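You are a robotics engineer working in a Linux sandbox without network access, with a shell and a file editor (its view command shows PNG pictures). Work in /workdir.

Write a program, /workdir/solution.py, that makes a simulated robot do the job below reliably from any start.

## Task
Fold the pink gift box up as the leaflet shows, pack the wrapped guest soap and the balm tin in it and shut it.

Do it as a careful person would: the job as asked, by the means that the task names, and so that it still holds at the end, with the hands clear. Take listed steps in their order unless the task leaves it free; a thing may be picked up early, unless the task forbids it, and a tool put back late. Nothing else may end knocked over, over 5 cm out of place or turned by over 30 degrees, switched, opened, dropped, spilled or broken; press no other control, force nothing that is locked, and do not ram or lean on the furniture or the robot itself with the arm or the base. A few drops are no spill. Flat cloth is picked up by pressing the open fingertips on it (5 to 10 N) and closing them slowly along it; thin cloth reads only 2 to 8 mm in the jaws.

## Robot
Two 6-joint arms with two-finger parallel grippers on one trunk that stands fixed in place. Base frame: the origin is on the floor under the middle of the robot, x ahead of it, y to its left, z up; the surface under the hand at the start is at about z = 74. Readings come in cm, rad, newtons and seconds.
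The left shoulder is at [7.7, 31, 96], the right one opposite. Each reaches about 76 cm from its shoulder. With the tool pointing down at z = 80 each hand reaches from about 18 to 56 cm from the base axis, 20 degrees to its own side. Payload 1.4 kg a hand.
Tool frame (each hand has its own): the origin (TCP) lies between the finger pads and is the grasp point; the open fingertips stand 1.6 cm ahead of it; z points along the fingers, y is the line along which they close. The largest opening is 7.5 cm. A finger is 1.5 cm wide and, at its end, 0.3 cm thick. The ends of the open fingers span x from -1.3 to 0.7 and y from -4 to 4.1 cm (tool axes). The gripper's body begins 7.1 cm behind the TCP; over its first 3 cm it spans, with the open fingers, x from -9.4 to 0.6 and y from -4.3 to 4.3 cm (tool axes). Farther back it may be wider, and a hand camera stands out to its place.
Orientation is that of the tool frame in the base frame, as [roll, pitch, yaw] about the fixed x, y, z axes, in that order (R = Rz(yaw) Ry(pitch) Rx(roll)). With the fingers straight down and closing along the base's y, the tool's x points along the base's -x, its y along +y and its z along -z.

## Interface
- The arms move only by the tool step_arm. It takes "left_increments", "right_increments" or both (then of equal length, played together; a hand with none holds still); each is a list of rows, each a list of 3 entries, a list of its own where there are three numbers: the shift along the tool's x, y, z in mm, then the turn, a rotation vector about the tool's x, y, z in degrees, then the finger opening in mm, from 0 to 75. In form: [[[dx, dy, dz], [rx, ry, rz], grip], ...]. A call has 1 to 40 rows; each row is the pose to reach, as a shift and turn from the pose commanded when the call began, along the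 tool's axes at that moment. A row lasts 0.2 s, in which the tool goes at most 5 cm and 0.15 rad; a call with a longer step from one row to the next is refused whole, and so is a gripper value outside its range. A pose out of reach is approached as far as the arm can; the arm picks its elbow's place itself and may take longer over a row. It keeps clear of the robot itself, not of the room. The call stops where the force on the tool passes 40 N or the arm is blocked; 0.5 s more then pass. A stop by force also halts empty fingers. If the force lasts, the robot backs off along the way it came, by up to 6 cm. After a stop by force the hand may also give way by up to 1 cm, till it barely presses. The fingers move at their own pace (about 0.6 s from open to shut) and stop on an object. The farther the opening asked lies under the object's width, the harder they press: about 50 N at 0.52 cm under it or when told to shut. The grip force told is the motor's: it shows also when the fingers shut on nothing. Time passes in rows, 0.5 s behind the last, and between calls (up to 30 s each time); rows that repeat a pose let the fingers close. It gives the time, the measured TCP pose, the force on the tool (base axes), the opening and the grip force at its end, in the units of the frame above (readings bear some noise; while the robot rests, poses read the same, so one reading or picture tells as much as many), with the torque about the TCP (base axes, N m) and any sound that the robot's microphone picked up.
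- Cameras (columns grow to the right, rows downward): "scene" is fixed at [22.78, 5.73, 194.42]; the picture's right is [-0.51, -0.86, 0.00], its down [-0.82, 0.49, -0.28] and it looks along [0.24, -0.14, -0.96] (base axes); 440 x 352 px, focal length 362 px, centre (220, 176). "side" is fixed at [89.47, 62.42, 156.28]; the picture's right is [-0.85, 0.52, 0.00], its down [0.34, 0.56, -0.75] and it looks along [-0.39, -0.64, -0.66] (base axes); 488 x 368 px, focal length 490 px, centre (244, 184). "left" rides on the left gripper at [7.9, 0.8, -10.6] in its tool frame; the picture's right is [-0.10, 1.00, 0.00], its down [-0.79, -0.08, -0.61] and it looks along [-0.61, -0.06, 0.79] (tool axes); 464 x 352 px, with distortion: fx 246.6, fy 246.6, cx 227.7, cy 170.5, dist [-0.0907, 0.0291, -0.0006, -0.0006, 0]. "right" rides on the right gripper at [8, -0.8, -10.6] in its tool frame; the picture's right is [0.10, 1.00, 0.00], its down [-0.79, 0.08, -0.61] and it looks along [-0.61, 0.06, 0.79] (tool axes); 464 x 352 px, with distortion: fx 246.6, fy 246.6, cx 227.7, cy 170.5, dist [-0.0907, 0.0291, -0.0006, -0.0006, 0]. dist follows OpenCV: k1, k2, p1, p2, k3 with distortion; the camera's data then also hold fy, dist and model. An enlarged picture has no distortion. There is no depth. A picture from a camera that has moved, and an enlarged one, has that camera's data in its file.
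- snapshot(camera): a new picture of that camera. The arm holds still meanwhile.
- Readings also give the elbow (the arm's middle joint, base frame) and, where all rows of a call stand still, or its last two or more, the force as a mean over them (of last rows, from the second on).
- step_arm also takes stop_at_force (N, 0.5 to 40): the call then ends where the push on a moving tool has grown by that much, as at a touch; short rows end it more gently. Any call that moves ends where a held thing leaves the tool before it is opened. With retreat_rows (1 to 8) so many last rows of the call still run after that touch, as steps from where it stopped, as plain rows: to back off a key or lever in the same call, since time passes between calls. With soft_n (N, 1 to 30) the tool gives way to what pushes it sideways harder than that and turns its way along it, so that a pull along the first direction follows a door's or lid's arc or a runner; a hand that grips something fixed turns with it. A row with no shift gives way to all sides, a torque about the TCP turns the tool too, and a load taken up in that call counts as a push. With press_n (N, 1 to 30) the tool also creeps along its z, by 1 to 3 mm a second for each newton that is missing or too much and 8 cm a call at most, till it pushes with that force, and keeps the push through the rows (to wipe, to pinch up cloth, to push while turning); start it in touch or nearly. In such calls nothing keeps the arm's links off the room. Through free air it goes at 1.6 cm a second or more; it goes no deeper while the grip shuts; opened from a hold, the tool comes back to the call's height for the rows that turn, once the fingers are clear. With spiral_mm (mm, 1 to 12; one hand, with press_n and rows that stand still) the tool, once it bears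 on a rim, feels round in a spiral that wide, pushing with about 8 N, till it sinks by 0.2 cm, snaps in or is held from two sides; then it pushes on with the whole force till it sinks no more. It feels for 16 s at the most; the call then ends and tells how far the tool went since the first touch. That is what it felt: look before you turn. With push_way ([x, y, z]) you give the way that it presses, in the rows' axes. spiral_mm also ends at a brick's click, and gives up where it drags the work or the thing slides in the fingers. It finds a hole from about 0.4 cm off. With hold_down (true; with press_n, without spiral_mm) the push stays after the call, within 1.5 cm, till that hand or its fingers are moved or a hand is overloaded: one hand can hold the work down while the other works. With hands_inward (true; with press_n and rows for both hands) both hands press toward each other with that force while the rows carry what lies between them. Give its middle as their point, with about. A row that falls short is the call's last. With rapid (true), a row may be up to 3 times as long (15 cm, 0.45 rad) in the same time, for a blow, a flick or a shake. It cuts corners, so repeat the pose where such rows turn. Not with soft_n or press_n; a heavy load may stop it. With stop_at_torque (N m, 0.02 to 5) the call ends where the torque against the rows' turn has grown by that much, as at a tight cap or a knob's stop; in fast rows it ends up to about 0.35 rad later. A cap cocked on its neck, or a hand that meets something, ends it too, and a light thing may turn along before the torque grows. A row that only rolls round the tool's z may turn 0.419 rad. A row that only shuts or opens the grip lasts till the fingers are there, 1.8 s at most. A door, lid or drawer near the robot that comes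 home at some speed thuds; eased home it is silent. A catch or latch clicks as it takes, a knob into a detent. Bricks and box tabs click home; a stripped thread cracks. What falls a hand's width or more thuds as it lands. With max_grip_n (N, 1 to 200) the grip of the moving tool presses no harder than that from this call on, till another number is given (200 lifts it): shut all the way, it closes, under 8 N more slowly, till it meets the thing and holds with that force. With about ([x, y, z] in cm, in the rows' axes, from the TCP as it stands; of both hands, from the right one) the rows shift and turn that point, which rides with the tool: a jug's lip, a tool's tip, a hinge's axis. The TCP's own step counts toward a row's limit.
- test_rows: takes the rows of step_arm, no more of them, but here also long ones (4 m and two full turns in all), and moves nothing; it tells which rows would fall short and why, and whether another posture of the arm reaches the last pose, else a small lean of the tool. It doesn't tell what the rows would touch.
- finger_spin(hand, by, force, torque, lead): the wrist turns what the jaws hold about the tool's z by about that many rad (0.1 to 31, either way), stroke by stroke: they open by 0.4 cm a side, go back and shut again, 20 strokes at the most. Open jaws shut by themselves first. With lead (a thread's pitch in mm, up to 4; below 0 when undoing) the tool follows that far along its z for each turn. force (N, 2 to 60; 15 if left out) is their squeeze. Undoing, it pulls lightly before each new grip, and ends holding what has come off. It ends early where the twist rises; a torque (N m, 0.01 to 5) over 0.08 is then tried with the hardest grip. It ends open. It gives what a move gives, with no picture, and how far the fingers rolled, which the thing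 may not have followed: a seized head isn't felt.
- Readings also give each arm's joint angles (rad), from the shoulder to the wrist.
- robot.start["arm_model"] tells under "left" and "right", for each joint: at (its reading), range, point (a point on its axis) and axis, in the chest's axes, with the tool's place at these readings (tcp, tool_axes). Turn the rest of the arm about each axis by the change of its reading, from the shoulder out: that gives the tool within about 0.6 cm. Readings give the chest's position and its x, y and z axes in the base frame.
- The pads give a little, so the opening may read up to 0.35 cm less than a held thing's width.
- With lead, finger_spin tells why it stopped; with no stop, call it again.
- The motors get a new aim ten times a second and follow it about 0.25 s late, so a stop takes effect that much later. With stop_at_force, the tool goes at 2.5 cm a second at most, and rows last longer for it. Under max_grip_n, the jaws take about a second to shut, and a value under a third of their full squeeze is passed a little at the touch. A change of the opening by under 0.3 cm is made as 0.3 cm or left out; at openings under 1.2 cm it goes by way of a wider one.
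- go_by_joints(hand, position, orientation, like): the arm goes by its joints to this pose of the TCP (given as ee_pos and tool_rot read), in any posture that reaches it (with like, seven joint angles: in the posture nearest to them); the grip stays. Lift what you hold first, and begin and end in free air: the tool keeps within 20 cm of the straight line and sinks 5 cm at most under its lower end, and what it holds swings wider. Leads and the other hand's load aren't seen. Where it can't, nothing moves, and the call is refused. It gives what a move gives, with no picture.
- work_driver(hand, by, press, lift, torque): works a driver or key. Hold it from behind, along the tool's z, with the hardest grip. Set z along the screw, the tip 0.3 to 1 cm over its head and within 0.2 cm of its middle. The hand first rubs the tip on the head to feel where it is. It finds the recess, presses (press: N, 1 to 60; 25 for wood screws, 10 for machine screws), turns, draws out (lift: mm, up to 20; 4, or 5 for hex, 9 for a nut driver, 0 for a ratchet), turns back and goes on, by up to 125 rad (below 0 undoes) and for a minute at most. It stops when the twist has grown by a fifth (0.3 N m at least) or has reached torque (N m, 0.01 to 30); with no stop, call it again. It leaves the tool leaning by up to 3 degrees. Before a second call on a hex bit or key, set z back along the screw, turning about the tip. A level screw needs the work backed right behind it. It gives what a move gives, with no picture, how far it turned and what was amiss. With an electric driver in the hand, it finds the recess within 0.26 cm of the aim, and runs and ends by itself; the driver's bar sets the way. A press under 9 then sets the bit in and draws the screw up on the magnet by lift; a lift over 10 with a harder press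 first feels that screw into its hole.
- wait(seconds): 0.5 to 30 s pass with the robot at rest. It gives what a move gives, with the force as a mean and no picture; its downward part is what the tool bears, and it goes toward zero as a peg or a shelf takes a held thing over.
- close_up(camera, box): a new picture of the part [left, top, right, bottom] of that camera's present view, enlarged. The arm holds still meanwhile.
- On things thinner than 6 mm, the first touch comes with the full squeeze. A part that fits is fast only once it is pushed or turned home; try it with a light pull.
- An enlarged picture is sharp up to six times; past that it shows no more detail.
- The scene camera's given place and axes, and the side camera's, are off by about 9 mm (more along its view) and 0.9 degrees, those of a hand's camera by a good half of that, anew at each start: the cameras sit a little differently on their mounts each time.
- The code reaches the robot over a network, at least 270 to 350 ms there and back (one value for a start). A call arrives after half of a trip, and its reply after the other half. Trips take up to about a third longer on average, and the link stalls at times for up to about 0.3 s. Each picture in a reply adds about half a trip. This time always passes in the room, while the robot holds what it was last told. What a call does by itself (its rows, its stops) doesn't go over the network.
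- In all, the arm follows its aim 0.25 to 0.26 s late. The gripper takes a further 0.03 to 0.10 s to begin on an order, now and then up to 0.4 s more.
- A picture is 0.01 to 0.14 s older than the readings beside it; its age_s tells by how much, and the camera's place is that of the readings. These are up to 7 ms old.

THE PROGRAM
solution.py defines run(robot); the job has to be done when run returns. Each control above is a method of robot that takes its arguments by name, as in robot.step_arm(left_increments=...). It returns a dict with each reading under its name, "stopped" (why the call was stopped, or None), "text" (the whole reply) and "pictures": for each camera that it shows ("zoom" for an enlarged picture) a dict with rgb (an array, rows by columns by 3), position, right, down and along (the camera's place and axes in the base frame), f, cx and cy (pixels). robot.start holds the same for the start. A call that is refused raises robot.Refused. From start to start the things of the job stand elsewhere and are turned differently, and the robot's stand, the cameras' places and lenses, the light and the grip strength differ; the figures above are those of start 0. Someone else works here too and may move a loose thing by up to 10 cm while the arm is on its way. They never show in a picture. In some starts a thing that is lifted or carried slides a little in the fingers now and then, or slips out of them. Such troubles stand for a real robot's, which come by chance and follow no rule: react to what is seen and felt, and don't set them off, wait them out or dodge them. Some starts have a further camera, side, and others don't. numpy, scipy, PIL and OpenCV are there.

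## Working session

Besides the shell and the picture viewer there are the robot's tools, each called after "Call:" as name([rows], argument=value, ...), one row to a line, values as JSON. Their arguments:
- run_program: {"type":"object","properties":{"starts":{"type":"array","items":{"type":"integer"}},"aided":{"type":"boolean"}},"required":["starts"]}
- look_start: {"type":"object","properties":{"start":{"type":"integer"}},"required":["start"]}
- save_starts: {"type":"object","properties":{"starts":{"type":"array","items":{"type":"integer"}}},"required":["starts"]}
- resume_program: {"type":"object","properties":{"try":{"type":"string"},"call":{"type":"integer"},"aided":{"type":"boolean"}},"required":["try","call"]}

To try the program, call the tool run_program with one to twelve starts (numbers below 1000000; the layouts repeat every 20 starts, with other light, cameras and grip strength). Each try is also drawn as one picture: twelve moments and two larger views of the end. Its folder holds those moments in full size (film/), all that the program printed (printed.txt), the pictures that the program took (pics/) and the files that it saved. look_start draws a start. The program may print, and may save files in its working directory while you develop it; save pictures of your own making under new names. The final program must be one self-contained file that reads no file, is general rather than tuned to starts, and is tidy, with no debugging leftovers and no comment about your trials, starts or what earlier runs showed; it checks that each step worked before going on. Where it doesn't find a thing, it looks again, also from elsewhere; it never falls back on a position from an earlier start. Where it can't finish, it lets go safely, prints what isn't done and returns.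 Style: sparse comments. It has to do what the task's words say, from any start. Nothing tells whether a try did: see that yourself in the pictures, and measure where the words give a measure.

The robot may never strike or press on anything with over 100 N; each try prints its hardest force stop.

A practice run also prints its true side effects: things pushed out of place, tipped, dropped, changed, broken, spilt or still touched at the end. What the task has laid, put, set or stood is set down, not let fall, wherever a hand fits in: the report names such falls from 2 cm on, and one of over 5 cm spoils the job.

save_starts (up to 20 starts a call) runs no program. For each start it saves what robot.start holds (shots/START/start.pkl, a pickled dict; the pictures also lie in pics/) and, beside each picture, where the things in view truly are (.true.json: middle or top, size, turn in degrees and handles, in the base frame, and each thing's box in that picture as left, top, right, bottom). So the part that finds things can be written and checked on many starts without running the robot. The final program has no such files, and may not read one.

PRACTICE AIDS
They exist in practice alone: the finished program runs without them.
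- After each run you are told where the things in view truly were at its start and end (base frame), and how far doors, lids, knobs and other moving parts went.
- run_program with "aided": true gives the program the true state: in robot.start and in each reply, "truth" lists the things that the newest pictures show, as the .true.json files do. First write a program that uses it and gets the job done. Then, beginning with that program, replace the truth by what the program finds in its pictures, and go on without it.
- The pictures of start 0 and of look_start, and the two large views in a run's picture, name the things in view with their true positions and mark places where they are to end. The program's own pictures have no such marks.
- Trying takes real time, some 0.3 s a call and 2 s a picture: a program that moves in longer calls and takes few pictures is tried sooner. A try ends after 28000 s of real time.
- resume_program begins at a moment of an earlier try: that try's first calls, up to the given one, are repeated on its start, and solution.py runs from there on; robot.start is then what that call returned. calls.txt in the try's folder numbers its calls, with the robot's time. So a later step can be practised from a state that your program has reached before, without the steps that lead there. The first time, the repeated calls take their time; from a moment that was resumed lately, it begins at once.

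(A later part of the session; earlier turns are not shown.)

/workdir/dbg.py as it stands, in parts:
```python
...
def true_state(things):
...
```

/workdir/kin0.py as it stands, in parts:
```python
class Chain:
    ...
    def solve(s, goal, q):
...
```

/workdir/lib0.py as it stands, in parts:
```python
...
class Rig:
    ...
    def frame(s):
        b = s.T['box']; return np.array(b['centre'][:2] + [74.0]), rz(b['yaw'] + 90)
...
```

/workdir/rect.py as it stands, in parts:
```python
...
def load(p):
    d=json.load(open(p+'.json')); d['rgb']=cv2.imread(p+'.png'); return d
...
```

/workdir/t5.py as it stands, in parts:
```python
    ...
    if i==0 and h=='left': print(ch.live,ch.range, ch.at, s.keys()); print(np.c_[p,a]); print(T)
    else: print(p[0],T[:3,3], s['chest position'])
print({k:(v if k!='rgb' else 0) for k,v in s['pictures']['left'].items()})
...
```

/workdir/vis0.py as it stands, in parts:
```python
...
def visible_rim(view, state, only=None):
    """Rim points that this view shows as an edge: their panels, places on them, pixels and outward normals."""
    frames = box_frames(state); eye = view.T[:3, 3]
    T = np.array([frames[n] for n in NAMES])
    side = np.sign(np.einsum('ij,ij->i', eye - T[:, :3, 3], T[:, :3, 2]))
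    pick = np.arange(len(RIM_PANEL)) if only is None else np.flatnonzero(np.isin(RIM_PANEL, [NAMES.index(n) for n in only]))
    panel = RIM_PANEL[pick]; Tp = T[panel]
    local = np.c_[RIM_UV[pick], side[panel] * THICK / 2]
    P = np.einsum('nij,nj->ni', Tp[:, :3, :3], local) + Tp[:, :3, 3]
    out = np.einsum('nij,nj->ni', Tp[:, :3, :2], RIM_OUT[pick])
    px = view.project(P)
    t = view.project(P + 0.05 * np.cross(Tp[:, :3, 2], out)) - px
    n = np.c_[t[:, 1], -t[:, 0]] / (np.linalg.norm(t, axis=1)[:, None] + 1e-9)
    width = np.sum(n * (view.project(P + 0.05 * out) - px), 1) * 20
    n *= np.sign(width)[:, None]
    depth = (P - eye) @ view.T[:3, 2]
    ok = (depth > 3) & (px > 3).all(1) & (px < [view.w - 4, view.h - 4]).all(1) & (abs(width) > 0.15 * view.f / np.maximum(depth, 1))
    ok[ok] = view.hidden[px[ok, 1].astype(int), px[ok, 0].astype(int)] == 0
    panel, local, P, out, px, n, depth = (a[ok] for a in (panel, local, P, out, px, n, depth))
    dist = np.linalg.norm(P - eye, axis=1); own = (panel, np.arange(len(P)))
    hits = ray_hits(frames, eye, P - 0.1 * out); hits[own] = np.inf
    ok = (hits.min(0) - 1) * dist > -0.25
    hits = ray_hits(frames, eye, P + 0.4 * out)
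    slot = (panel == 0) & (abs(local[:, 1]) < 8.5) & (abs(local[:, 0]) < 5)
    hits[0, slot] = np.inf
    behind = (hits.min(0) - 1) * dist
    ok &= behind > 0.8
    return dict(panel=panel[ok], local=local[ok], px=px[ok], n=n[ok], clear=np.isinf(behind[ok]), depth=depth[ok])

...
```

```bash
mkdir -p /workdir/src /workdir/ck && cd /workdir && cat > src/10_geom.py <<'E'
import cv2
import numpy as np
from numpy.linalg import inv, norm
from scipy.optimize import least_squares
from scipy.spatial.transform import Rotation

TABLE = 74.0
DOWN = np.diag([-1.0, 1, -1])


class Trouble(Exception):
    """A step could not be done."""


# ---------------------------------------------------------------- geometry

def rmat(w):
    return Rotation.from_rotvec(w).as_matrix()


def rvec(R):
    return Rotation.from_matrix(R).as_rotvec()


def rx(a):
    return rmat(np.radians([a, 0, 0]))


def ry(a):
    return rmat(np.radians([0, a, 0]))


def rz(a):
    return rmat(np.radians([0, 0, a]))


def sin(a):
    return np.sin(np.radians(a))


def cos(a):
    return np.cos(np.radians(a))


def wrap(a):
    return (a + 180) % 360 - 180


def pose(R=np.eye(3), p=(0, 0, 0)):
    T = np.eye(4)
    T[:3, :3], T[:3, 3] = R, p
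    return T


def shift(x=0, y=0, z=0):
    return pose(p=(x, y, z))


def nudge(x):
    return pose(rmat(x[3:6]), x[:3])


def twist(T):
    return np.r_[T[:3, 3], rvec(T[:3, :3])]


def about(point, R):
    return pose(R, point - R @ point)


def apply(T, points):
    return np.asarray(points) @ T[:3, :3].T + T[:3, 3]


def blend(A, B, t):
    R = A[:3, :3] @ rmat(t * rvec(A[:3, :3].T @ B[:3, :3]))
    return pose(R, (1 - t) * A[:3, 3] + t * B[:3, 3])


def cuboid(xs, ys, zs):
    return np.array([(x, y, z) for x in xs for y in ys for z in zs], float)


E
cat > src/20_box.py <<'E'
# ---------------------------------------------------------------- the box
# Box axes: u toward the lid, v to the left, z up. A state holds the floor's
# x, y and yaw and, under each panel's name, the fold of its crease in degrees.

CARD = 0.3
SIDES = {1: 'L', -1: 'R'}


def make_panels():
    """Each panel's parent, a point on its crease, the crease's axis and its outline in the flat blank."""
    def flip(points, su, sv):
        return [(su * u, sv * v) for u, v in points]

    ear = [(5.95, 8.5), (5.95, 13.25), (6.4, 13.65), (10.7, 13.65), (12.15, 11.1), (12.25, 8.5)]
    wing = [(12.6, 7.7), (12.85, 8.8), (13.5, 10.1), (14.5, 11.4), (15.8, 12.55), (17.3, 13.55),
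            (20.5, 13.55), (22.5, 7.7)]
    outer = [(-5.78, 8.82), (5.78, 8.82), (5.78, 15.63), (-5.78, 15.63)]
    top = [(-5.35, 15.63), (5.35, 15.63), (5.35, 16.32), (-5.35, 16.32)]
    inner = [(-5.35, 16.32), (5.35, 16.32), (5.1, 23.0), (-5.1, 23.0)]
    corner = [(27.4 + 2 * sin(a), 5.3 + 2 * cos(a)) for a in (0, 30, 60, 90)]
    notch = [(-12.45 + 1.05 * sin(a), 1.05 * cos(a)) for a in (0, 45, 90, 135, 180)]
    panels = {
        'floor': (None, (0, 0), (1, 0), [(-5.65, -8.82), (5.65, -8.82), (5.65, 8.82), (-5.65, 8.82)]),
        'front': ('floor', (-5.65, 0), (0, 1), [(-5.65, -8.5), (-5.65, 8.5), (-12.45, 8.5), *notch, (-12.45, -8.5)]),
        'back': ('floor', (5.65, 0), (0, -1), [(5.65, -8.5), (5.65, 8.5), (12.45, 8.5), (12.45, -8.5)]),
        'lid': ('back', (12.45, 0), (0, -1), [(12.45, -7.75), (12.45, 7.75), (23.3, 7.75), (23.3, -7.75)]),
        'tuck': ('lid', (23.3, 0), (0, -1), [(23.3, -7.3), (23.3, 7.3), *corner, *flip(corner, 1, -1)[::-1]])}
    for k, side in SIDES.items():
        panels['front ear' + side] = ('front', (0, 8.5 * k), (k, 0), flip(ear, -1, k))
        panels['back ear' + side] = ('back', (0, 8.5 * k), (k, 0), flip(ear, 1, k))
        panels['wing' + side] = ('lid', (0, 7.7 * k), (k, 0), flip(wing, 1, k))
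        panels['outer' + side] = ('floor', (0, 8.82 * k), (k, 0), flip(outer, 1, k))
        panels['top' + side] = ('outer' + side, (0, 15.63 * k), (k, 0), flip(top, 1, k))
        panels['inner' + side] = ('top' + side, (0, 16.32 * k), (k, 0), flip(inner, 1, k))
    return panels


PANELS = make_panels()
NAMES = list(PANELS)
OUTLINES = [np.c_[p[3], np.zeros(len(p[3]))] for p in PANELS.values()]


def box_axes(state):
    return pose(rz(state['yaw']), (state['x'], state['y'], TABLE))


def panel_frames(state):
    """For each panel, the map from the flat blank to the base frame."""
    frames = {None: box_axes(state) @ shift(z=CARD / 2)}
    for name, (parent, pivot, axis, _) in PANELS.items():
        R = rmat(np.array([*axis, 0.0]) * np.radians(state.get(name, 0)))
        frames[name] = frames[parent] @ about(np.array([*pivot, 0.0]), R)
    return np.array([frames[name] for name in NAMES])


def panel_corners(state):
    return [apply(T, outline) for T, outline in zip(panel_frames(state), OUTLINES)]


def make_rim(spacing=0.5):
    """Points along all outlines and slots: their panels, places and outward normals."""
    rows = []
    for i, outline in enumerate(OUTLINES):
        poly = outline[:, :2]
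        after = np.roll(poly, -1, 0)
        turn = np.sign(np.sum(poly[:, 0] * after[:, 1] - poly[:, 1] * after[:, 0]))
        for a, b in zip(poly, after):
            t = (b - a) / norm(b - a)
            n = max(1, int(norm(b - a) / spacing))
            rows += [[i, *(a + (k + 0.5) / n * (b - a)), turn * t[1], -turn * t[0]] for k in range(n)]
    for u in (-2.93, 2.93):
        for v in (-8.17, 8.17):
            for du in (-0.7, -0.35, 0, 0.35, 0.7):
                rows += [[0, u + du, v + 0.23, 0, -1], [0, u + du, v - 0.23, 0, 1]]
            rows += [[0, u + 1.17, v, -1, 0], [0, u - 1.17, v, 1, 0]]
    rows = np.array(rows)
    return rows[:, 0].astype(int), rows[:, 1:3], rows[:, 3:5]


def half_planes(outline):
    hull = cv2.convexHull(np.float32(outline[:, :2]))[:, 0].astype(float)
    t = np.roll(hull, -1, 0) - hull
    n = np.c_[t[:, 1], -t[:, 0]] / norm(t, axis=1)[:, None]
    n *= np.sign(np.sum(n * (hull - hull.mean(0)), 1))[:, None]
    return n, np.sum(n * hull, 1)


RIM_PANEL, RIM_UV, RIM_OUT = make_rim()
BOUNDS = [half_planes(outline) for outline in OUTLINES]


E
cat > src/30_vision.py <<'E'
# ---------------------------------------------------------------- pictures

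def sample(image, px):
    px = np.float32(px)
    return cv2.remap(image, px[..., 0], px[..., 1], cv2.INTER_LINEAR, borderMode=cv2.BORDER_REPLICATE)


def camera_pose(picture):
    R = np.array([picture['right'], picture['down'], picture['along']]).T
    return pose(Rotation.from_matrix(R).as_matrix(), picture['position'])


class View:
    """A picture with its camera's pose T, its pinkness and the parts that the robot hides."""

    def __init__(self, picture, T):
        self.rgb, self.T = picture['rgb'], T
        self.h, self.w = self.rgb.shape[:2]
        self.f, self.dist = picture['f'], picture.get('dist')
        self.centre = np.array([picture['cx'], picture['cy']]) - 0.5
        R, G, B = cv2.split(cv2.GaussianBlur(self.rgb.astype(np.float32), (0, 0), 0.8) + 8)
        gate = np.clip((np.log(B / G) + 0.3) / 0.15, 0, 1) * np.clip((0.95 - np.log(R / G)) / 0.2, 0, 1)
        self.pink = np.maximum(R + B - 2 * G, 0) * gate
        self.card = (np.log(R / G) > 0.2) & (gate > 0.5) & (R > B) & (self.pink > 15)
        self.hidden = np.zeros((self.h, self.w), np.uint8)

    def depth(self, points):
        return (points - self.T[:3, 3]) @ self.T[:3, 2]

    def project(self, points, T=None):
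        T = self.T if T is None else T
        Q = (points - T[:3, 3]) @ T[:3, :3]
        x, y = (Q[..., i] / np.maximum(Q[..., 2], 0.5) for i in (0, 1))
        if self.dist is not None:
            k1, k2, p1, p2 = self.dist[:4]
            r2 = np.minimum(x * x + y * y, 2.5)
            k = 1 + k1 * r2 + k2 * r2 * r2
            x, y = (x * k + 2 * p1 * x * y + p2 * (r2 + 2 * x * x),
                    y * k + 2 * p2 * x * y + p1 * (r2 + 2 * y * y))
        return np.stack([x, y], -1) * self.f + self.centre

    def shows(self, points, border=3):
        px = self.project(points)
        ok = (self.depth(points) > 3) & (px > border).all(-1) & (px < np.array([self.w, self.h]) - border - 1).all(-1)
        ok[ok] = self.hidden[px[ok][:, 1].astype(int), px[ok][:, 0].astype(int)] == 0
        return ok

    def on_plane(self, px, z):
        xy = (np.asarray(px, float).reshape(-1, 2) - self.centre) / self.f
        if self.dist is not None:
            xy = cv2.undistortPoints(xy[:, None], np.eye(3), np.array(self.dist))[:, 0]
        rays = np.c_[xy, np.ones(len(xy))] @ self.T[:3, :3].T
        return self.T[:3, 3] + rays * ((z - self.T[2, 3]) / rays[:, 2])[:, None]

    def hide(self, hulls, grow=4):
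        for points in hulls:
            points = points[self.depth(points) > 1.5]
            if len(points) > 2:
                hull = cv2.convexHull(np.clip(self.project(points), -5000, 5000).astype(np.int32))
                cv2.fillConvexPoly(self.hidden, hull, 1)
                cv2.polylines(self.hidden, [hull], True, 1, 2 * grow)


class TableMap:
    """A grid over the table; rows run along x and columns along y."""

    def __init__(self, cell, z=TABLE):
        self.cell, self.origin = cell, np.array([-15.0, -85.0])
        X, Y = np.meshgrid(np.arange(-15, 100, cell), np.arange(-85, 70, cell), indexing='ij')
        self.points = np.stack([X, Y, np.full_like(X, z)], -1)

    def pixels(self, points):
        return ((np.asarray(points)[..., :2] - self.origin) / self.cell)[..., ::-1]

    def draw(self, view, image):
        return sample(image, view.project(self.points))


def find_blank(view, near=None):
    """The place of the flat blank that fits the card seen best, and how much of it shows as card."""
    grid = TableMap(0.6, TABLE + CARD)
    seen = view.shows(grid.points)
    evidence = (grid.draw(view, np.float32(view.card)) * 2 - 1) * seen
    allowed = np.ones_like(seen) if near is None else norm(grid.points[..., :2] - (near['x'], near['y']), axis=-1) < 8
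    best = (-np.inf, None)
    for yaw in np.arange(-180, 180, 3) if near is None else near['yaw'] + np.arange(-10, 11, 2):
        shape = np.zeros((105, 105), np.float32)
        for corners in panel_corners({'x': 0, 'y': 0, 'yaw': yaw}):
            cv2.fillPoly(shape, [np.int32(np.round(corners[:, 1::-1] / grid.cell + 52))], 1)
        score = np.where(allowed, cv2.filter2D(evidence, -1, shape, borderType=cv2.BORDER_CONSTANT), -np.inf)
        at = np.unravel_index(np.argmax(score), score.shape)
        if score[at] / shape.sum() > best[0]:
            best = (score[at] / shape.sum(), {'x': grid.points[at][0], 'y': grid.points[at][1], 'yaw': float(yaw)})
    return best[1], best[0]


def ray_hits(frames, eye, points):
    """The part of the way from the eye to each point at which each panel is met."""
    hits = np.full((len(frames), len(points)), np.inf)
    for i, (T, (normals, limits)) in enumerate(zip(frames, BOUNDS)):
        e, d = (eye - T[:3, 3]) @ T[:3, :3], (points - eye) @ T[:3, :3]
        t = (np.sign(e[2]) * CARD / 2 - e[2]) / np.where(abs(d[:, 2]) < 1e-9, 1e-9, d[:, 2])
        inside = ((e[:2] + t[:, None] * d[:, :2]) @ normals.T < limits + 0.03).all(1) & (t > 0)
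        hits[i, inside] = t[inside]
    return hits


def place_points(frames, panel, local):
    return np.einsum('nij,nj->ni', frames[panel, :3, :3], local) + frames[panel, :3, 3]


class Rim:
    """The card's edges that a view should show, matched to the edges found up to reach pixels off."""

    def __init__(self, view, state, reach):
        self.view = view
        frames, eye = panel_frames(state), view.T[:3, 3]
        facing = np.sign(np.einsum('ij,ij->i', eye - frames[:, :3, 3], frames[:, :3, 2]))
        local = np.c_[RIM_UV, facing[RIM_PANEL] * CARD / 2]
        P = place_points(frames, RIM_PANEL, local)
        out = np.einsum('nij,nj->ni', frames[RIM_PANEL, :3, :2], RIM_OUT)
        px = view.project(P)
        along = view.project(P + 0.05 * np.cross(frames[RIM_PANEL, :3, 2], out)) - px
        normal = np.c_[along[:, 1], -along[:, 0]] / (norm(along, axis=1)[:, None] + 1e-9)
        breadth = np.sum(normal * (view.project(P + 0.05 * out) - px), 1) * 20
        normal *= np.sign(breadth)[:, None]
        ok = view.shows(P) & (abs(breadth) * view.depth(P) > 0.15 * view.f)
        distance = norm(P - eye, axis=1)
        hits = ray_hits(frames, eye, P - 0.1 * out)
        hits[RIM_PANEL, np.arange(len(P))] = np.inf
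        ok &= (hits.min(0) - 1) * distance > -0.25
        hits = ray_hits(frames, eye, P + 0.4 * out)
        hits[0, (RIM_PANEL == 0) & (abs(RIM_UV) < (5, 8.5)).all(1)] = np.inf
        ok &= (hits.min(0) - 1) * distance > 0.8
        self.panel, self.local, self.px, self.normal = RIM_PANEL[ok], local[ok], px[ok], normal[ok]
        self.seen, self.weight = self.px, np.zeros(0)
        if ok.any():
            self.match(reach)

    def match(self, reach):
        steps = np.arange(-reach - 2, reach + 3)
        px = self.px[:, None] + steps[None, :, None] * self.normal[:, None]
        m, hidden = sample(self.view.pink, px), sample(self.view.hidden, px) > 0
        drop = m[:, 1:-3] - m[:, 3:-1] + 0.5 * (m[:, :-4] - m[:, 4:])
        drop /= 1.5 * np.maximum(m[:, :-4], m[:, 1:-3]) + 20
        drop[hidden[:, 4:] | hidden[:, :-4]] = 0
        steps = steps[2:-2]
        k = np.clip(np.argmax(drop * (1 - 0.4 * (steps / reach) ** 2), 1), 1, len(steps) - 2)
        a, b, c = (drop[np.arange(len(k)), k + j] for j in (-1, 0, 1))
        offset = steps[k] + np.clip(0.5 * (a - c) / np.minimum(a - 2 * b + c, -1e-6), -1, 1)
        self.seen = self.px + offset[:, None] * self.normal
        self.weight = np.clip((b - 0.1) / 0.25, 0, 1)

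    def error(self, frames, T=None):
        px = self.view.project(place_points(frames, self.panel, self.local), T)
        return np.sum((px - self.seen) * self.normal, 1)


def robust_fit(error, weight, x, sigma, scale, rounds=2):
    """Fits x, held toward zero by sigma; returns x and its information matrix."""
    for _ in range(rounds):
        e = error(x)
        J = np.stack([(error(x + 1e-3 * s * d) - e) / (1e-3 * s) for s, d in zip(sigma, np.eye(len(x)))], 1)
        step = np.zeros(len(x))
        for _ in range(4):
            w = weight / (1 + ((e + J @ step) / scale) ** 2) ** 2 / (2 * scale) ** 2
            H = J.T @ (J * w[:, None]) + np.diag(sigma ** -2.0)
            step = -np.linalg.solve(H, J.T @ (w * e) + x / sigma ** 2)
        x = x + step
    return x, H


def locate_camera(view, state):
    """Moves the view's camera till the box fits; returns the pose's information matrix, or None."""
    start, frames, x = view.T, panel_frames(state), np.zeros(6)
    for reach in (24, 14, 8, 4, 3):
        rim = Rim(view, state, reach)
        if len(rim.weight) < 80:
            return None
        x, H = robust_fit(lambda x: rim.error(frames, start @ nudge(x)), rim.weight, x,
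                          np.repeat([1.5, 0.05], 3), reach / 3)
        view.T = start @ nudge(x)
    return H if np.mean((rim.weight > 0.3) & (abs(rim.error(frames)) < 2)) > 0.65 else None


def fingertip_ray(picture):
    """Where the one dark finger in an enlarged picture ends, on the camera's unit plane."""
    f, level = picture['f'], cv2.GaussianBlur(picture['rgb'].max(2), (0, 0), 1.0)
    quarter = len(level) // 4
    dark = level < 0.6 * np.percentile(level[-quarter:], 5) + 0.4 * np.median(level[:quarter])
    n, labels, stats, _ = cv2.connectedComponentsWithStats(
        cv2.morphologyEx(np.uint8(dark), cv2.MORPH_OPEN, np.ones((5, 5))))
    if n < 2:
        return None
    rows, cols = np.nonzero(labels == 1 + np.argmax(stats[1:, 4]))
    end = rows < rows.min() + 0.01 * f
    return np.array([cols[end].mean() + 0.5 - picture['cx'], rows[end].mean() - 0.006 * f + 0.5 - picture['cy']]) / f


E
cat > src/40_arm.py <<'E'
# ---------------------------------------------------------------- the arms
# A hand's pose is that of the tool's axes at the middle of the fingertips.

TIP = shift(z=1.6)
BEAM = cuboid((-6, 16), (-43, 43), (82, 89.3))
BALL = cuboid((-1, 0, 1), (-1, 0, 1), (-1, 0, 1))
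BALL = BALL[BALL.any(1)] / norm(BALL[BALL.any(1)], axis=1)[:, None]

# Errors of an arm: joint zeros, sag under weight, base shift and tilt, camera shift and turn.
USUAL_ERROR = np.r_[np.zeros(6), 0.001, 0.001, 0.005, 0.011, np.zeros(11)]
ERROR_SPREAD = np.r_[[0.02] * 6, 0.003, 0.003, 0.01, 0.01, [0.4] * 3, [0.005] * 2, [0.8] * 3, [0.012] * 3]


def hand_hulls(width):
    """Convex parts of a hand in its own axes: fingers, body, motor, stalk and camera."""
    parts = []
    for k in (-1, 1):
        rings = [cuboid((x, 0.6), (k * width / 2, k * (width / 2 + thick)), (z,))
                 for z, x, thick in ((0, -0.6, 0.3), (-5, -3.8, 1.6), (-8.7, -8.5, 2.2))]
        parts += [np.r_[rings[0], rings[1]], np.r_[rings[1], rings[2]]]
    return parts + [cuboid((-9.4, 0.6), (-4.3, 4.3), (-8.7, -12)), cuboid((-8, -0.8), (-3.6, 3.6), (-12, -19)),
                    cuboid((0, 8), (-1.3, 1.3), (-11.5, -14)), cuboid((6.5, 11), (-2.6, 2.6), (-11, -15.5))]


class Arm:
    """An arm's kinematics, its errors, its readings and the pose it was last told."""

    def __init__(self, start, name):
        self.name, self.side = name, 1 if name == 'left' else -1
        model = start['arm_model'][name]
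        chest = pose(np.array(start['chest axes']).T, start['chest position'])
        self.live = [i for i, axis in enumerate(model['axis']) if any(axis)]
        self.zero, self.range = np.array(model['at'])[self.live], np.array(model['range'])[self.live]
        self.points = apply(chest, np.array(model['point'])[self.live])
        axes = np.array(model['axis'])[self.live] @ chest[:3, :3].T
        self.axes = axes / norm(axes, axis=1)[:, None]
        self.home = chest @ pose(Rotation.from_matrix(np.array(model['tool_axes']).T).as_matrix(), model['tcp'])
        T, p, _ = self.chain(np.radians([0, 0, 90, 0, 90, 0]))
        self.shoulder, self.offset = np.r_[p[0, :2], p[1, 2]], p[1, 0] - p[0, 0]
        self.upper, self.fore, self.neck = norm(p[2] - p[1]), norm(p[3] - p[2]), p[4, 0] - p[3, 0]
        self.crook = np.arctan2(p[3, 2] - p[2, 2], p[3, 0] - p[2, 0])
        self.wrist = apply(inv(T @ TIP), p[3] + (self.neck, 0, 0))
        self.error = USUAL_ERROR.copy()
        self.note(start)
        self.mount = inv(self.read) @ camera_pose(start['pictures'][name])
        self.aim, self.grip = self.read, self.width

    def note(self, reply):
        self.q = np.array(reply[self.name + '_joint angles'])[self.live]
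        self.read = pose(Rotation.from_euler('xyz', reply[self.name + '_tool_rot']).as_matrix(),
                         reply[self.name + '_ee_pos'])
        self.width, self.force = reply[self.name + '_width'], np.array(reply[self.name + '_wrist_force'])

    def chain(self, q):
        """The tool's pose and each joint's point and axis."""
        T, points, axes = np.eye(4), [], []
        for point, axis, R in zip(self.points, self.axes, rmat(self.axes * (q - self.zero)[:, None])):
            points.append(apply(T, point))
            axes.append(T[:3, :3] @ axis)
            T = T @ about(point, R)
        return T @ self.home, np.array(points), np.array(axes)

    def joints(self, poses):
        """Joint angles for hand poses, and the room left to the limits in rad (below 0: out of reach)."""
        R = poses[..., :3, :3]
        w = poses[..., :3, 3] + R @ self.wrist - self.shoulder
        swing = np.arctan2(w[..., 1], w[..., 0])
        c, s = np.cos(swing)[..., None], np.sin(swing)[..., None]
        ahead, aside = c * R[..., 0, :] + s * R[..., 1, :], c * R[..., 1, :] - s * R[..., 0, :]
        pitch = np.arctan2(-R[..., 2, 2], ahead[..., 2])
        pitch = np.where(pitch < -np.pi / 2, pitch + 2 * np.pi, pitch)
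        r = np.hypot(w[..., 0], w[..., 1]) - self.offset - self.neck * np.cos(pitch)
        z = w[..., 2] + self.neck * np.sin(pitch)
        span = np.hypot(r, z)
        bend = np.arccos(np.clip((span ** 2 - self.upper ** 2 - self.fore ** 2) / (2 * self.upper * self.fore), -1, 1))
        lean = np.arctan2(r, z) - np.arctan2(self.fore * np.sin(bend), self.upper + self.fore * np.cos(bend))
        q = np.stack([-swing, lean, bend + self.crook, pitch - lean - bend - self.crook + np.pi / 2,
                      np.pi / 2 + np.arcsin(np.clip(aside[..., 2], -1, 1)),
                      np.arctan2(-aside[..., 0], aside[..., 1])], -1)
        room = np.minimum(q - self.range[:, 0], self.range[:, 1] - q).min(-1)
        return q, np.minimum(room, (self.upper + self.fore - 0.5 - span) / 10)

    def loads(self, q):
        """Rough torques of the arm's own weight on its four middle joints."""
        T, p, axes = self.chain(q)
        centres = np.array([(p[1] + p[2]) / 2, (p[2] + p[3]) / 2, p[4], p[5], apply(T, (-4.35, 0, -9))])
        weights = np.outer([1.3, 1.0, 0.45, 0.4, 0.7], (0, 0, -0.0981))
        return np.array([np.cross(centres[j - 1:] - p[j], weights[j - 1:]).sum(0) @ axes[j] for j in range(1, 5)])

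    def base(self, error):
        return shift(*error[10:13]) @ about(self.shoulder, rmat([*error[13:15], 0]))

    def true_tool(self, q, error, loads=None):
        loads = self.loads(q) if loads is None else loads
        return self.base(error) @ self.chain(q + error[:6] + np.r_[0, error[6:10] * loads, 0])[0]

    def now(self):
        """Where the hand truly is."""
        return self.true_tool(self.q, self.error) @ inv(self.chain(self.q)[0]) @ self.read @ TIP

    def camera(self):
        return self.now() @ inv(TIP) @ self.mount @ nudge(self.error[15:])

    def order(self, goal):
        """The tool pose to command so that the hand truly comes to the goal."""
        q = self.joints(inv(self.base(self.error)) @ goal)[0]
        q = q - self.error[:6] - np.r_[0, self.error[6:10] * self.loads(q), 0]
        return self.chain(q)[0] @ inv(self.true_tool(q, self.error)) @ goal @ inv(TIP)

    def goal(self):
        """Where the last command would truly put the hand."""
        q = self.joints(self.aim @ TIP)[0]
        return self.true_tool(q, self.error) @ inv(self.chain(q)[0]) @ self.aim @ TIP

    def hulls(self, own_view=False):
        T = self.now()
        parts = [apply(T, part) for part in hand_hulls(self.width)]
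        if own_view:
            return parts[:5]
        p = self.chain(self.q)[1]
        p = [p[1], p[2], p[3], apply(T, self.wrist)]
        return parts + [np.r_[a + 5.5 * BALL, b + 5.5 * BALL] for a, b in zip(p, p[1:])]


E
cat > t6.py <<'E'
import glob,pickle,json,time
for f in sorted(glob.glob('src/[1-4]*.py')): exec(open(f).read())
exec(open('dbg.py').read())
np.set_printoptions(precision=2,suppress=True,linewidth=160)
for i in range(20):
    s=pickle.load(open(f'shots/{i}/start.pkl','rb'))
    st=true_state(json.load(open(f'shots/{i}/pics/000_scene.true.json'))['things'])
    arms=[Arm(s,h) for h in ('left','right')]
    if i==0:
        a=arms[0]; rng=np.random.default_rng(0)
        for _ in range(4):
            q=rng.uniform([-1,-.5,.6,-1,.5,-2],[1,1.3,2.5,1.5,2.6,2]); print(a.joints(a.chain(q)[0]@TIP)[0]-q,a.joints(a.chain(q)[0]@TIP)[1])
    v=View(s['pictures']['scene'],camera_pose(s['pictures']['scene']))
    v.hide(arms[0].hulls()+arms[1].hulls()+[BEAM],2)
    t=time.time(); b,sc=find_blank(v); print(i,np.array([b[k]-st[k] for k in('x','y','yaw')]),'%.2f %.2fs'%(sc,time.time()-t),end=' | ')
E
python t6.py
```

```text
[ 0.    0.   -0.    6.28 -0.   -0.  ] -3.7887980407347195
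[ 0. -0.  0. -0. -0.  0.] 0.07060438919192258
[ 0. -0.  0. -0. -0.  0.] 0.7941604747169344
[ 0. -0.  0. -0. -0.  0.] 0.06006976841728431
0 [ 2.2  -3.62  1.19] 0.49 0.35s | 1 [ 0.93 -1.45  1.63] 0.57 0.34s | 2 [-1.59 -1.05  0.59] 0.49 0.32s | 3 [ 0.84  0.63 -0.22] 0.54 0.32s | 4 [-2.16  1.95 -0.25] 0.51 0.32s | 5 [ 1.44  1.01 -0.61] 0.74 0.32s | 6 [ 0.24 -1.42 -0.54] 0.55 0.34s | 7 [-0.11  1.11 -1.69] 0.57 0.31s | 8 [-0.41 -2.82 -1.66] 0.30 0.32s | 9 [ 0.81 -1.22 -1.58] 0.76 0.32s | 10 [ 0.88 -1.8   2.18] 0.91 0.32s | 11 [ 0.73 -0.23  2.34] 0.44 0.32s | 12 [ -0.03   1.29 181.06] 0.33 0.32s | 13 [-2.43  0.26  0.37] 0.56 0.35s | 14 [ 2.79 -1.37  0.61] 0.33 0.37s | 15 [1.79 0.7  0.09] 0.81 0.36s | 16 [-2.2  -0.3   0.97] 0.62 0.43s | 17 [-0.72  0.39 -0.02] 0.59 0.39s | 18 [ 2.7  -0.69  2.42] 0.43 0.39s | 19 [-3.39  0.1  -0.38] 0.51 0.38s | 
```

```bash
cd /workdir && cat > src/50_rig.py <<'E'
def hand_points(width):
    parts = hand_hulls(width)
    return np.concatenate([np.unique((p[:, None] + p[None]).reshape(-1, 3) / 2, axis=0) for p in parts])


HAND = hand_points(7.5)


def beam_gap(poses):
    """The room between hands at these poses and the beam that carries the arms."""
    points = np.einsum('...ij,nj->...ni', poses[..., :3, :3], HAND) + poses[..., None, :3, 3]
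    return norm(np.maximum(0, np.maximum(BEAM.min(0) - points, points - BEAM.max(0))), axis=-1).min(-1)


def lowest(T):
    return apply(T, HAND)[:, 2].min() - TABLE


class Rig:
    """Moves the arms and takes pictures, allowing for the errors of arms and cameras."""

    def __init__(self, robot):
        self.robot = robot
        self.left, self.right = self.arms = Arm(robot.start, 'left'), Arm(robot.start, 'right')
        scene = robot.start['pictures']['scene']
        self.scene_picture, self.scene_pose = scene, camera_pose(scene)
        self.heard = ''

    def other(self, arm):
        return self.right if arm is self.left else self.left

    def play(self, rows, free=False, **options):
        """Runs rows of (hand pose, opening) for each arm; False if the motion was cut short."""
        count = max(len(r) for r in rows.values())
        orders = {arm: [(arm.order(T), grip) for T, grip in r] for arm, r in rows.items()}
        for first in range(0, count, 40):
            arguments = dict(options)
            for arm, r in orders.items():
                part = [r[min(i, len(r) - 1)] for i in range(first, min(first + 40, count))]
                steps = [(twist(inv(arm.aim) @ T), grip) for T, grip in part]
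                arguments[arm.name + '_increments'] = [
                    [(10 * s[:3]).tolist(), np.degrees(s[3:]).tolist(), float(np.clip(10 * grip, 0, 75))]
                    for s, grip in steps]
                arm.aim, arm.grip = part[-1]
            reply = self.robot.step_arm(**arguments)
            self.heard += reply['text']
            for arm in self.arms:
                arm.note(reply)
            if reply['stopped'] or 'out of reach' in reply['text']:
                for arm in orders:
                    arm.aim = arm.read
                return False
        if free:
            for arm in orders:
                arm.aim = blend(arm.aim, arm.read, 0.6)
        return True

    def move(self, paths, step=2.0, turn=6.0, hold=1, **options):
        """Takes each hand through its list of poses or (pose, opening) on straight lines, in step with the other."""
        rows = {arm: [] for arm in paths}
        at = {arm: (arm.goal(), arm.grip) for arm in paths}
        for i in range(max(len(path) for path in paths.values())):
            to = {arm: path[min(i, len(path) - 1)] for arm, path in paths.items()}
            to = {arm: t if isinstance(t, tuple) else (t, at[arm][1]) for arm, t in to.items()}
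            ways = [twist(inv(at[arm][0]) @ to[arm][0]) for arm in paths]
            count = int(max(max(norm(w[:3]) / step, np.degrees(norm(w[3:])) / turn) for w in ways) + 0.99) or 1
            for arm in paths:
                (A, a), (B, b) = at[arm], to[arm]
                rows[arm] += [(blend(A, B, t), a + t * (b - a)) for t in np.arange(1, count + 1) / count]
            at = to
        return self.play({arm: r + r[-1:] * hold for arm, r in rows.items()}, **options)

    def route(self, arm, goal, clear):
        """Poses that lead through the air to the goal, with the hand that high over the table on the way."""
        def raised(T, height):
            q, best = arm.joints(T)[0], T
            for rise in np.arange(1, height - lowest(T) + 1):
                for back in range(12):
                    inward = (arm.shoulder - T[:3, 3]) * (1, 1, 0)
                    higher = shift(*(inward / norm(inward) * back + (0, 0, rise))) @ T
                    if arm.joints(higher)[1] > 0.02:
                        best = higher
                        break
            return best

        start = arm.goal()
        for height in np.arange(clear, 36, 3):
            a, b = raised(start, height), raised(goal, height)
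            qa, qb = arm.joints(a)[0], arm.joints(b)[0]
            across = [arm.chain(qa + t * (qb - qa))[0] @ TIP for t in np.linspace(0, 1, 9)[1:-1]]
            ends = min(beam_gap(start), beam_gap(goal), 2.5)
            if beam_gap(np.array(across)).min() >= ends and min(map(lowest, across)) > clear - 2:
                break
        return [a, *across, b, goal]

    def travel(self, goals, clear=10.0):
        """Brings each hand to its (pose, opening) by way of the given height."""
        for _ in range(2):
            rows = {}
            for arm, (goal, grip) in goals.items():
                poses = [arm.goal(), *self.route(arm, goal, clear)]
                ways = [twist(inv(A) @ B) for A, B in zip(poses, poses[1:])]
                time = np.cumsum([0] + [max(norm(w[:3]) / 3.8, np.degrees(norm(w[3:])) / 7, 1e-6) for w in ways])
                count = int(time[-1]) + 1
                marks = np.interp(np.arange(1, count + 1) / count * time[-1], time, np.arange(len(time)))
                rows[arm] = [(blend(poses[int(m)], poses[min(int(m) + 1, len(ways))], m % 1),
                              grip if m > 1 else arm.grip) for m in marks] + [(goal, grip)] * 2
            if self.play(rows, free=True):
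                return
        raise Trouble('an arm could not get where it was sent')

    def look(self, arm):
        view = View(self.robot.snapshot(camera=arm.name)['pictures'][arm.name], arm.camera())
        view.hide(arm.hulls(own_view=True) + self.other(arm).hulls() + [BEAM])
        return view

    def look_down(self, centre=None, size=50.0):
        """A view from the scene camera, enlarged to that size around a point."""
        if centre is None:
            picture = self.robot.snapshot(camera='scene')['pictures']['scene']
        else:
            whole = View(self.scene_picture, self.scene_pose)
            frame = np.array([whole.w, whole.h])
            half = frame / 2 * min(1, whole.f * size / whole.depth(centre) / whole.h)
            middle = np.clip(whole.project(np.asarray(centre)), half, frame - half)
            picture = self.robot.close_up(camera='scene', box=[*map(float, middle - half), *map(float, middle + half)])
            picture = picture['pictures']['zoom']
        view = View(picture, self.scene_pose)
        view.hide(self.left.hulls() + self.right.hulls() + [BEAM], 2)
        return view

    def rest_pose(self, arm):
        return pose(rz(-20 * arm.side) @ DOWN, (27, 50 * arm.side, TABLE + 24)), 7.5

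    def rest(self, *arms, clear=10.0):
        self.travel({arm: self.rest_pose(arm) for arm in arms or self.arms}, clear)


class Calibration:
    """Learns the errors of both arms and all cameras from pictures of the flat blank and of the fingertips."""

    def __init__(self, rig):
        self.rig, self.sights, self.tips = rig, [], []
        self.scene_start = camera_pose(rig.scene_picture)

    def run(self):
        rig = self.rig
        self.blank, score = find_blank(rig.look_down())
        if score < 0.4:
            raise Trouble('the flat box was not found')
        centre = apply(box_axes(self.blank), (4, 0, 0))
        if not self.sight(None, rig.look_down(centre, 56)):
            raise Trouble('the flat box was not seen clearly')
        for arm in rig.right, rig.left:
            good = 0
            for goal in self.viewpoints(arm, centre):
                rig.travel({arm: (goal, 7.5)}, 7)
                if self.sight(arm, rig.look(arm)):
                    good += 1
                    if good == 1:
                        self.see_fingers(arm, goal)
                    if good < 3:
                        self.solve()
            rig.rest(arm)
            if good < 4:
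                raise Trouble('the %s camera did not see the flat box' % arm.name)
        return self.solve()

    def viewpoints(self, arm, centre):
        goals, k = [], -arm.side
        for yaw, tilt, lean, distance in ((10, 10, 0, 32), (0, 0, 20, 27), (0, 40, 10, 25), (45, 15, -10, 25),
                                          (90, 5, 10, 27), (90, 30, 15, 28), (60, 35, 20, 27)):
            R = rx(k * tilt) @ ry(-lean) @ rz(k * yaw) @ DOWN
            eye = pose(R) @ inv(TIP) @ arm.mount
            T = pose(R, centre - eye[:3, 3] - distance * eye[:3, 2])
            T = shift(z=max(0, 6 - lowest(T))) @ T
            moves = cuboid(range(-16, 17, 2), range(-24, 25, 2), range(0, 13, 3))
            poses = np.array([shift(*m) @ T for m in moves[np.argsort(norm(moves, axis=1))]])
            poses = poses[arm.joints(poses)[1] > 0.12]
            goals += [P for P in poses[:200] if beam_gap(P) > 3.5][:1]
        return goals

    def sight(self, arm, view):
        seen, _ = find_blank(view, self.blank)
        if sum(a is arm for a, *_ in self.sights) >= 2:
            seen = self.blank
        H = locate_camera(view, seen)
        if H is not None:
            spread = inv(H) / 4 + np.diag([0.03] * 3 + [0.001] * 3) ** 2
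            posture = (arm.q, arm.loads(arm.q)) if arm else None
            self.sights.append((arm, posture, inv(view.T) @ box_axes(seen), np.linalg.cholesky(inv(spread)).T))
        return H is not None

    def see_fingers(self, arm, goal):
        for grip, box, k in (7.5, [110, 110, 200, 190], -1), (7.5, [255, 110, 345, 190], 1), (0, [185, 110, 275, 190], 0):
            if grip != arm.grip:
                self.rig.move({arm: [(goal, grip)]}, hold=4)
            ray = fingertip_ray(self.rig.robot.close_up(camera=arm.name, box=box)['pictures']['zoom'])
            if ray is not None:
                self.tips.append((arm, (0.6, k * (arm.width / 2 + 0.13), 1.4), ray))

    def solve(self):
        """Fits all errors at once; returns the blank's place."""
        arms, blank = self.rig.arms, self.blank
        spread = np.r_[ERROR_SPREAD, ERROR_SPREAD, [1.0] * 3, [0.016] * 3, 10, 10, 10]

        def unpack(x):
            x = x * spread
            return (dict(zip(arms, x[:42].reshape(2, 21) + USUAL_ERROR)), self.scene_start @ nudge(x[42:48]),
                    {key: blank[key] + d for key, d in zip(('x', 'y', 'yaw'), x[48:])})

        def misfit(x):
            errors, scene, state = unpack(x)
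            to_box, parts = inv(box_axes(state)), [x]
            for arm, posture, box_seen, weight in self.sights:
                eye = scene
                if arm:
                    eye = arm.true_tool(posture[0], errors[arm], posture[1]) @ arm.mount @ nudge(errors[arm][15:])
                parts.append(weight @ twist(box_seen @ to_box @ eye))
            for arm, tip, ray in self.tips:
                p = apply(inv(arm.mount @ nudge(errors[arm][15:])), tip)
                parts.append((p[:2] / p[2] - ray) / 0.002)
            return np.concatenate(parts)

        fit = least_squares(misfit, np.zeros(len(spread)), method='lm', max_nfev=4 * len(spread), diff_step=None)
        errors, self.rig.scene_pose, self.blank = unpack(fit.x)
        for arm in arms:
            arm.error = errors[arm]
        self.misfit = np.sqrt(np.mean(fit.fun ** 2))
        return self.blank


E
cat > dev.py <<'E'
# ---- development harness (not part of the final program)
import pickle, os, sys, time
np.set_printoptions(precision=2, suppress=True, linewidth=170)
class Spy:
    def __init__(s, robot):
        s._r = robot; s.start = robot.start; s.Refused = robot.Refused; s.n = 0; s.T = {}; s.log = []; s.clock = 0; s.seen(robot.start)
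    def seen(s, r):
        for t in r.get('truth', []) or []: s.T[t['name'].replace('pink gift box', 'box').strip()] = dict(t, n=s.n)
        s.clock = r.get('clock', s.clock)
    def __getattr__(s, name):
        def f(**kw):
            r = getattr(s._r, name)(**kw); s.n += 1; s.seen(r)
            if name in ('step_arm', 'wait'):
                for l in r['text'].split('\n'):
                    if l.strip() and not l.startswith(('clock', 'left_', 'right_', 'chest', 'right joints', 'left joints')): print(f'   [{s.n}] >>', l[:200])
            return r
        return f
    def angles(s):
        short = lambda k: k[4:].replace('left ', 'L').replace('right ', 'R').replace(' wall', '').replace('wall ', '').replace('front ear', 'fe').replace('back ear', 'be').replace('lid ', '')
        return ' '.join(f"{short(k)}={t['now']:.0f}" + ('?' if t['n'] < s.n - 1 else '') for k, t in s.T.items() if 'now' in t and abs(t['now']) > .7)
    def truth(s):
        b = s.T['box']; st = dict(x=b['centre'][0], y=b['centre'][1], yaw=wrap(b['yaw'] + 90))
        for k, t in s.T.items():
            if 'now' in t:
                w = k[4:].split(); side = {'left': 'L', 'right': 'R'}.get(w[0], '')
                if side: w = w[1:]
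                nm = ' '.join(w[:2]) if 'ear' in w else 'top' if 'top' in w else 'wing' if 'wing' in w else 'tuck' if 'tuck' in w else w[0]
                if nm + side in PANELS: st[nm + side] = t['now']
        return st
def freeze(o):
    d = dict(o.__dict__); d.pop('robot', None); d.pop('rig', None); return d
def checkpoint(name, rig, **extra):
    arms = [freeze(a) for a in rig.arms]
    d = {k: v for k, v in freeze(rig).items() if k not in ('left', 'right', 'arms')}
    pickle.dump(dict(arms=arms, rig=d, extra=extra, n=rig.robot.n, T=rig.robot.T), open(f'ck_{name}.pkl', 'wb'))
    print(f'## checkpoint {name} call {rig.robot.n} t={rig.robot.clock:.0f}')
def restore(path, robot):
    c = pickle.load(open(path, 'rb')); rig = Rig.__new__(Rig); rig.__dict__.update(c['rig']); rig.robot = robot
    arms = []
    for d in c['arms']:
        a = Arm.__new__(Arm); a.__dict__.update(d); arms.append(a)
    rig.left, rig.right = rig.arms = tuple(arms); robot.n = c['n']; robot.T = {**c['T'], **robot.T}
    return rig, c['extra']
def tipin(arm, state): return (inv(box_axes(state)) @ arm.now())[:3, 3]
def fmt(st): return ' '.join(f'{k}={v:.1f}' if k in ('x', 'y', 'yaw') else f'{k}={v:.0f}' for k, v in st.items() if abs(v) > .7)
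E
cat > mk.sh <<'E'
#!/bin/bash
# mk.sh [experiment]: build solution.py
if [ -z "$1" ]; then cat src/*.py > solution.py; else cat src/[1-8]*.py dev.py ex/$1.py > solution.py; fi
python -m py_compile solution.py
E
chmod +x mk.sh
cat > ex/e6.py <<'E'
def run(robot):
    robot=Spy(robot); rig=Rig(robot); print(os.getcwd(), os.path.exists('/workdir/mk.sh'))
    rig.rest()
    t=time.process_time(); cal=Calibration(rig); box=cal.run()
    print(fmt(box),'|',fmt(robot.truth()),'misfit %.2f'%cal.misfit,len(cal.sights),'cpu %.0f'%(time.process_time()-t))
    checkpoint('cal',rig,box=box)
    B=box_axes(box)
    for arm in rig.right,rig.left:
        R=rx(-25*arm.side)@DOWN; P=apply(B,(4,3*arm.side,0)); P[0]=max(P[0],31)
        rig.travel({arm:(pose(R,P+(0,0,2)),0)})
        rig.move({arm:[pose(R,P+(0,0,-.8))]},step=.4,hold=2); print(arm.name,tipin(arm,box),arm.force)
        rig.rest(arm)
E
./mk.sh e6
```

```text
(no output)
```

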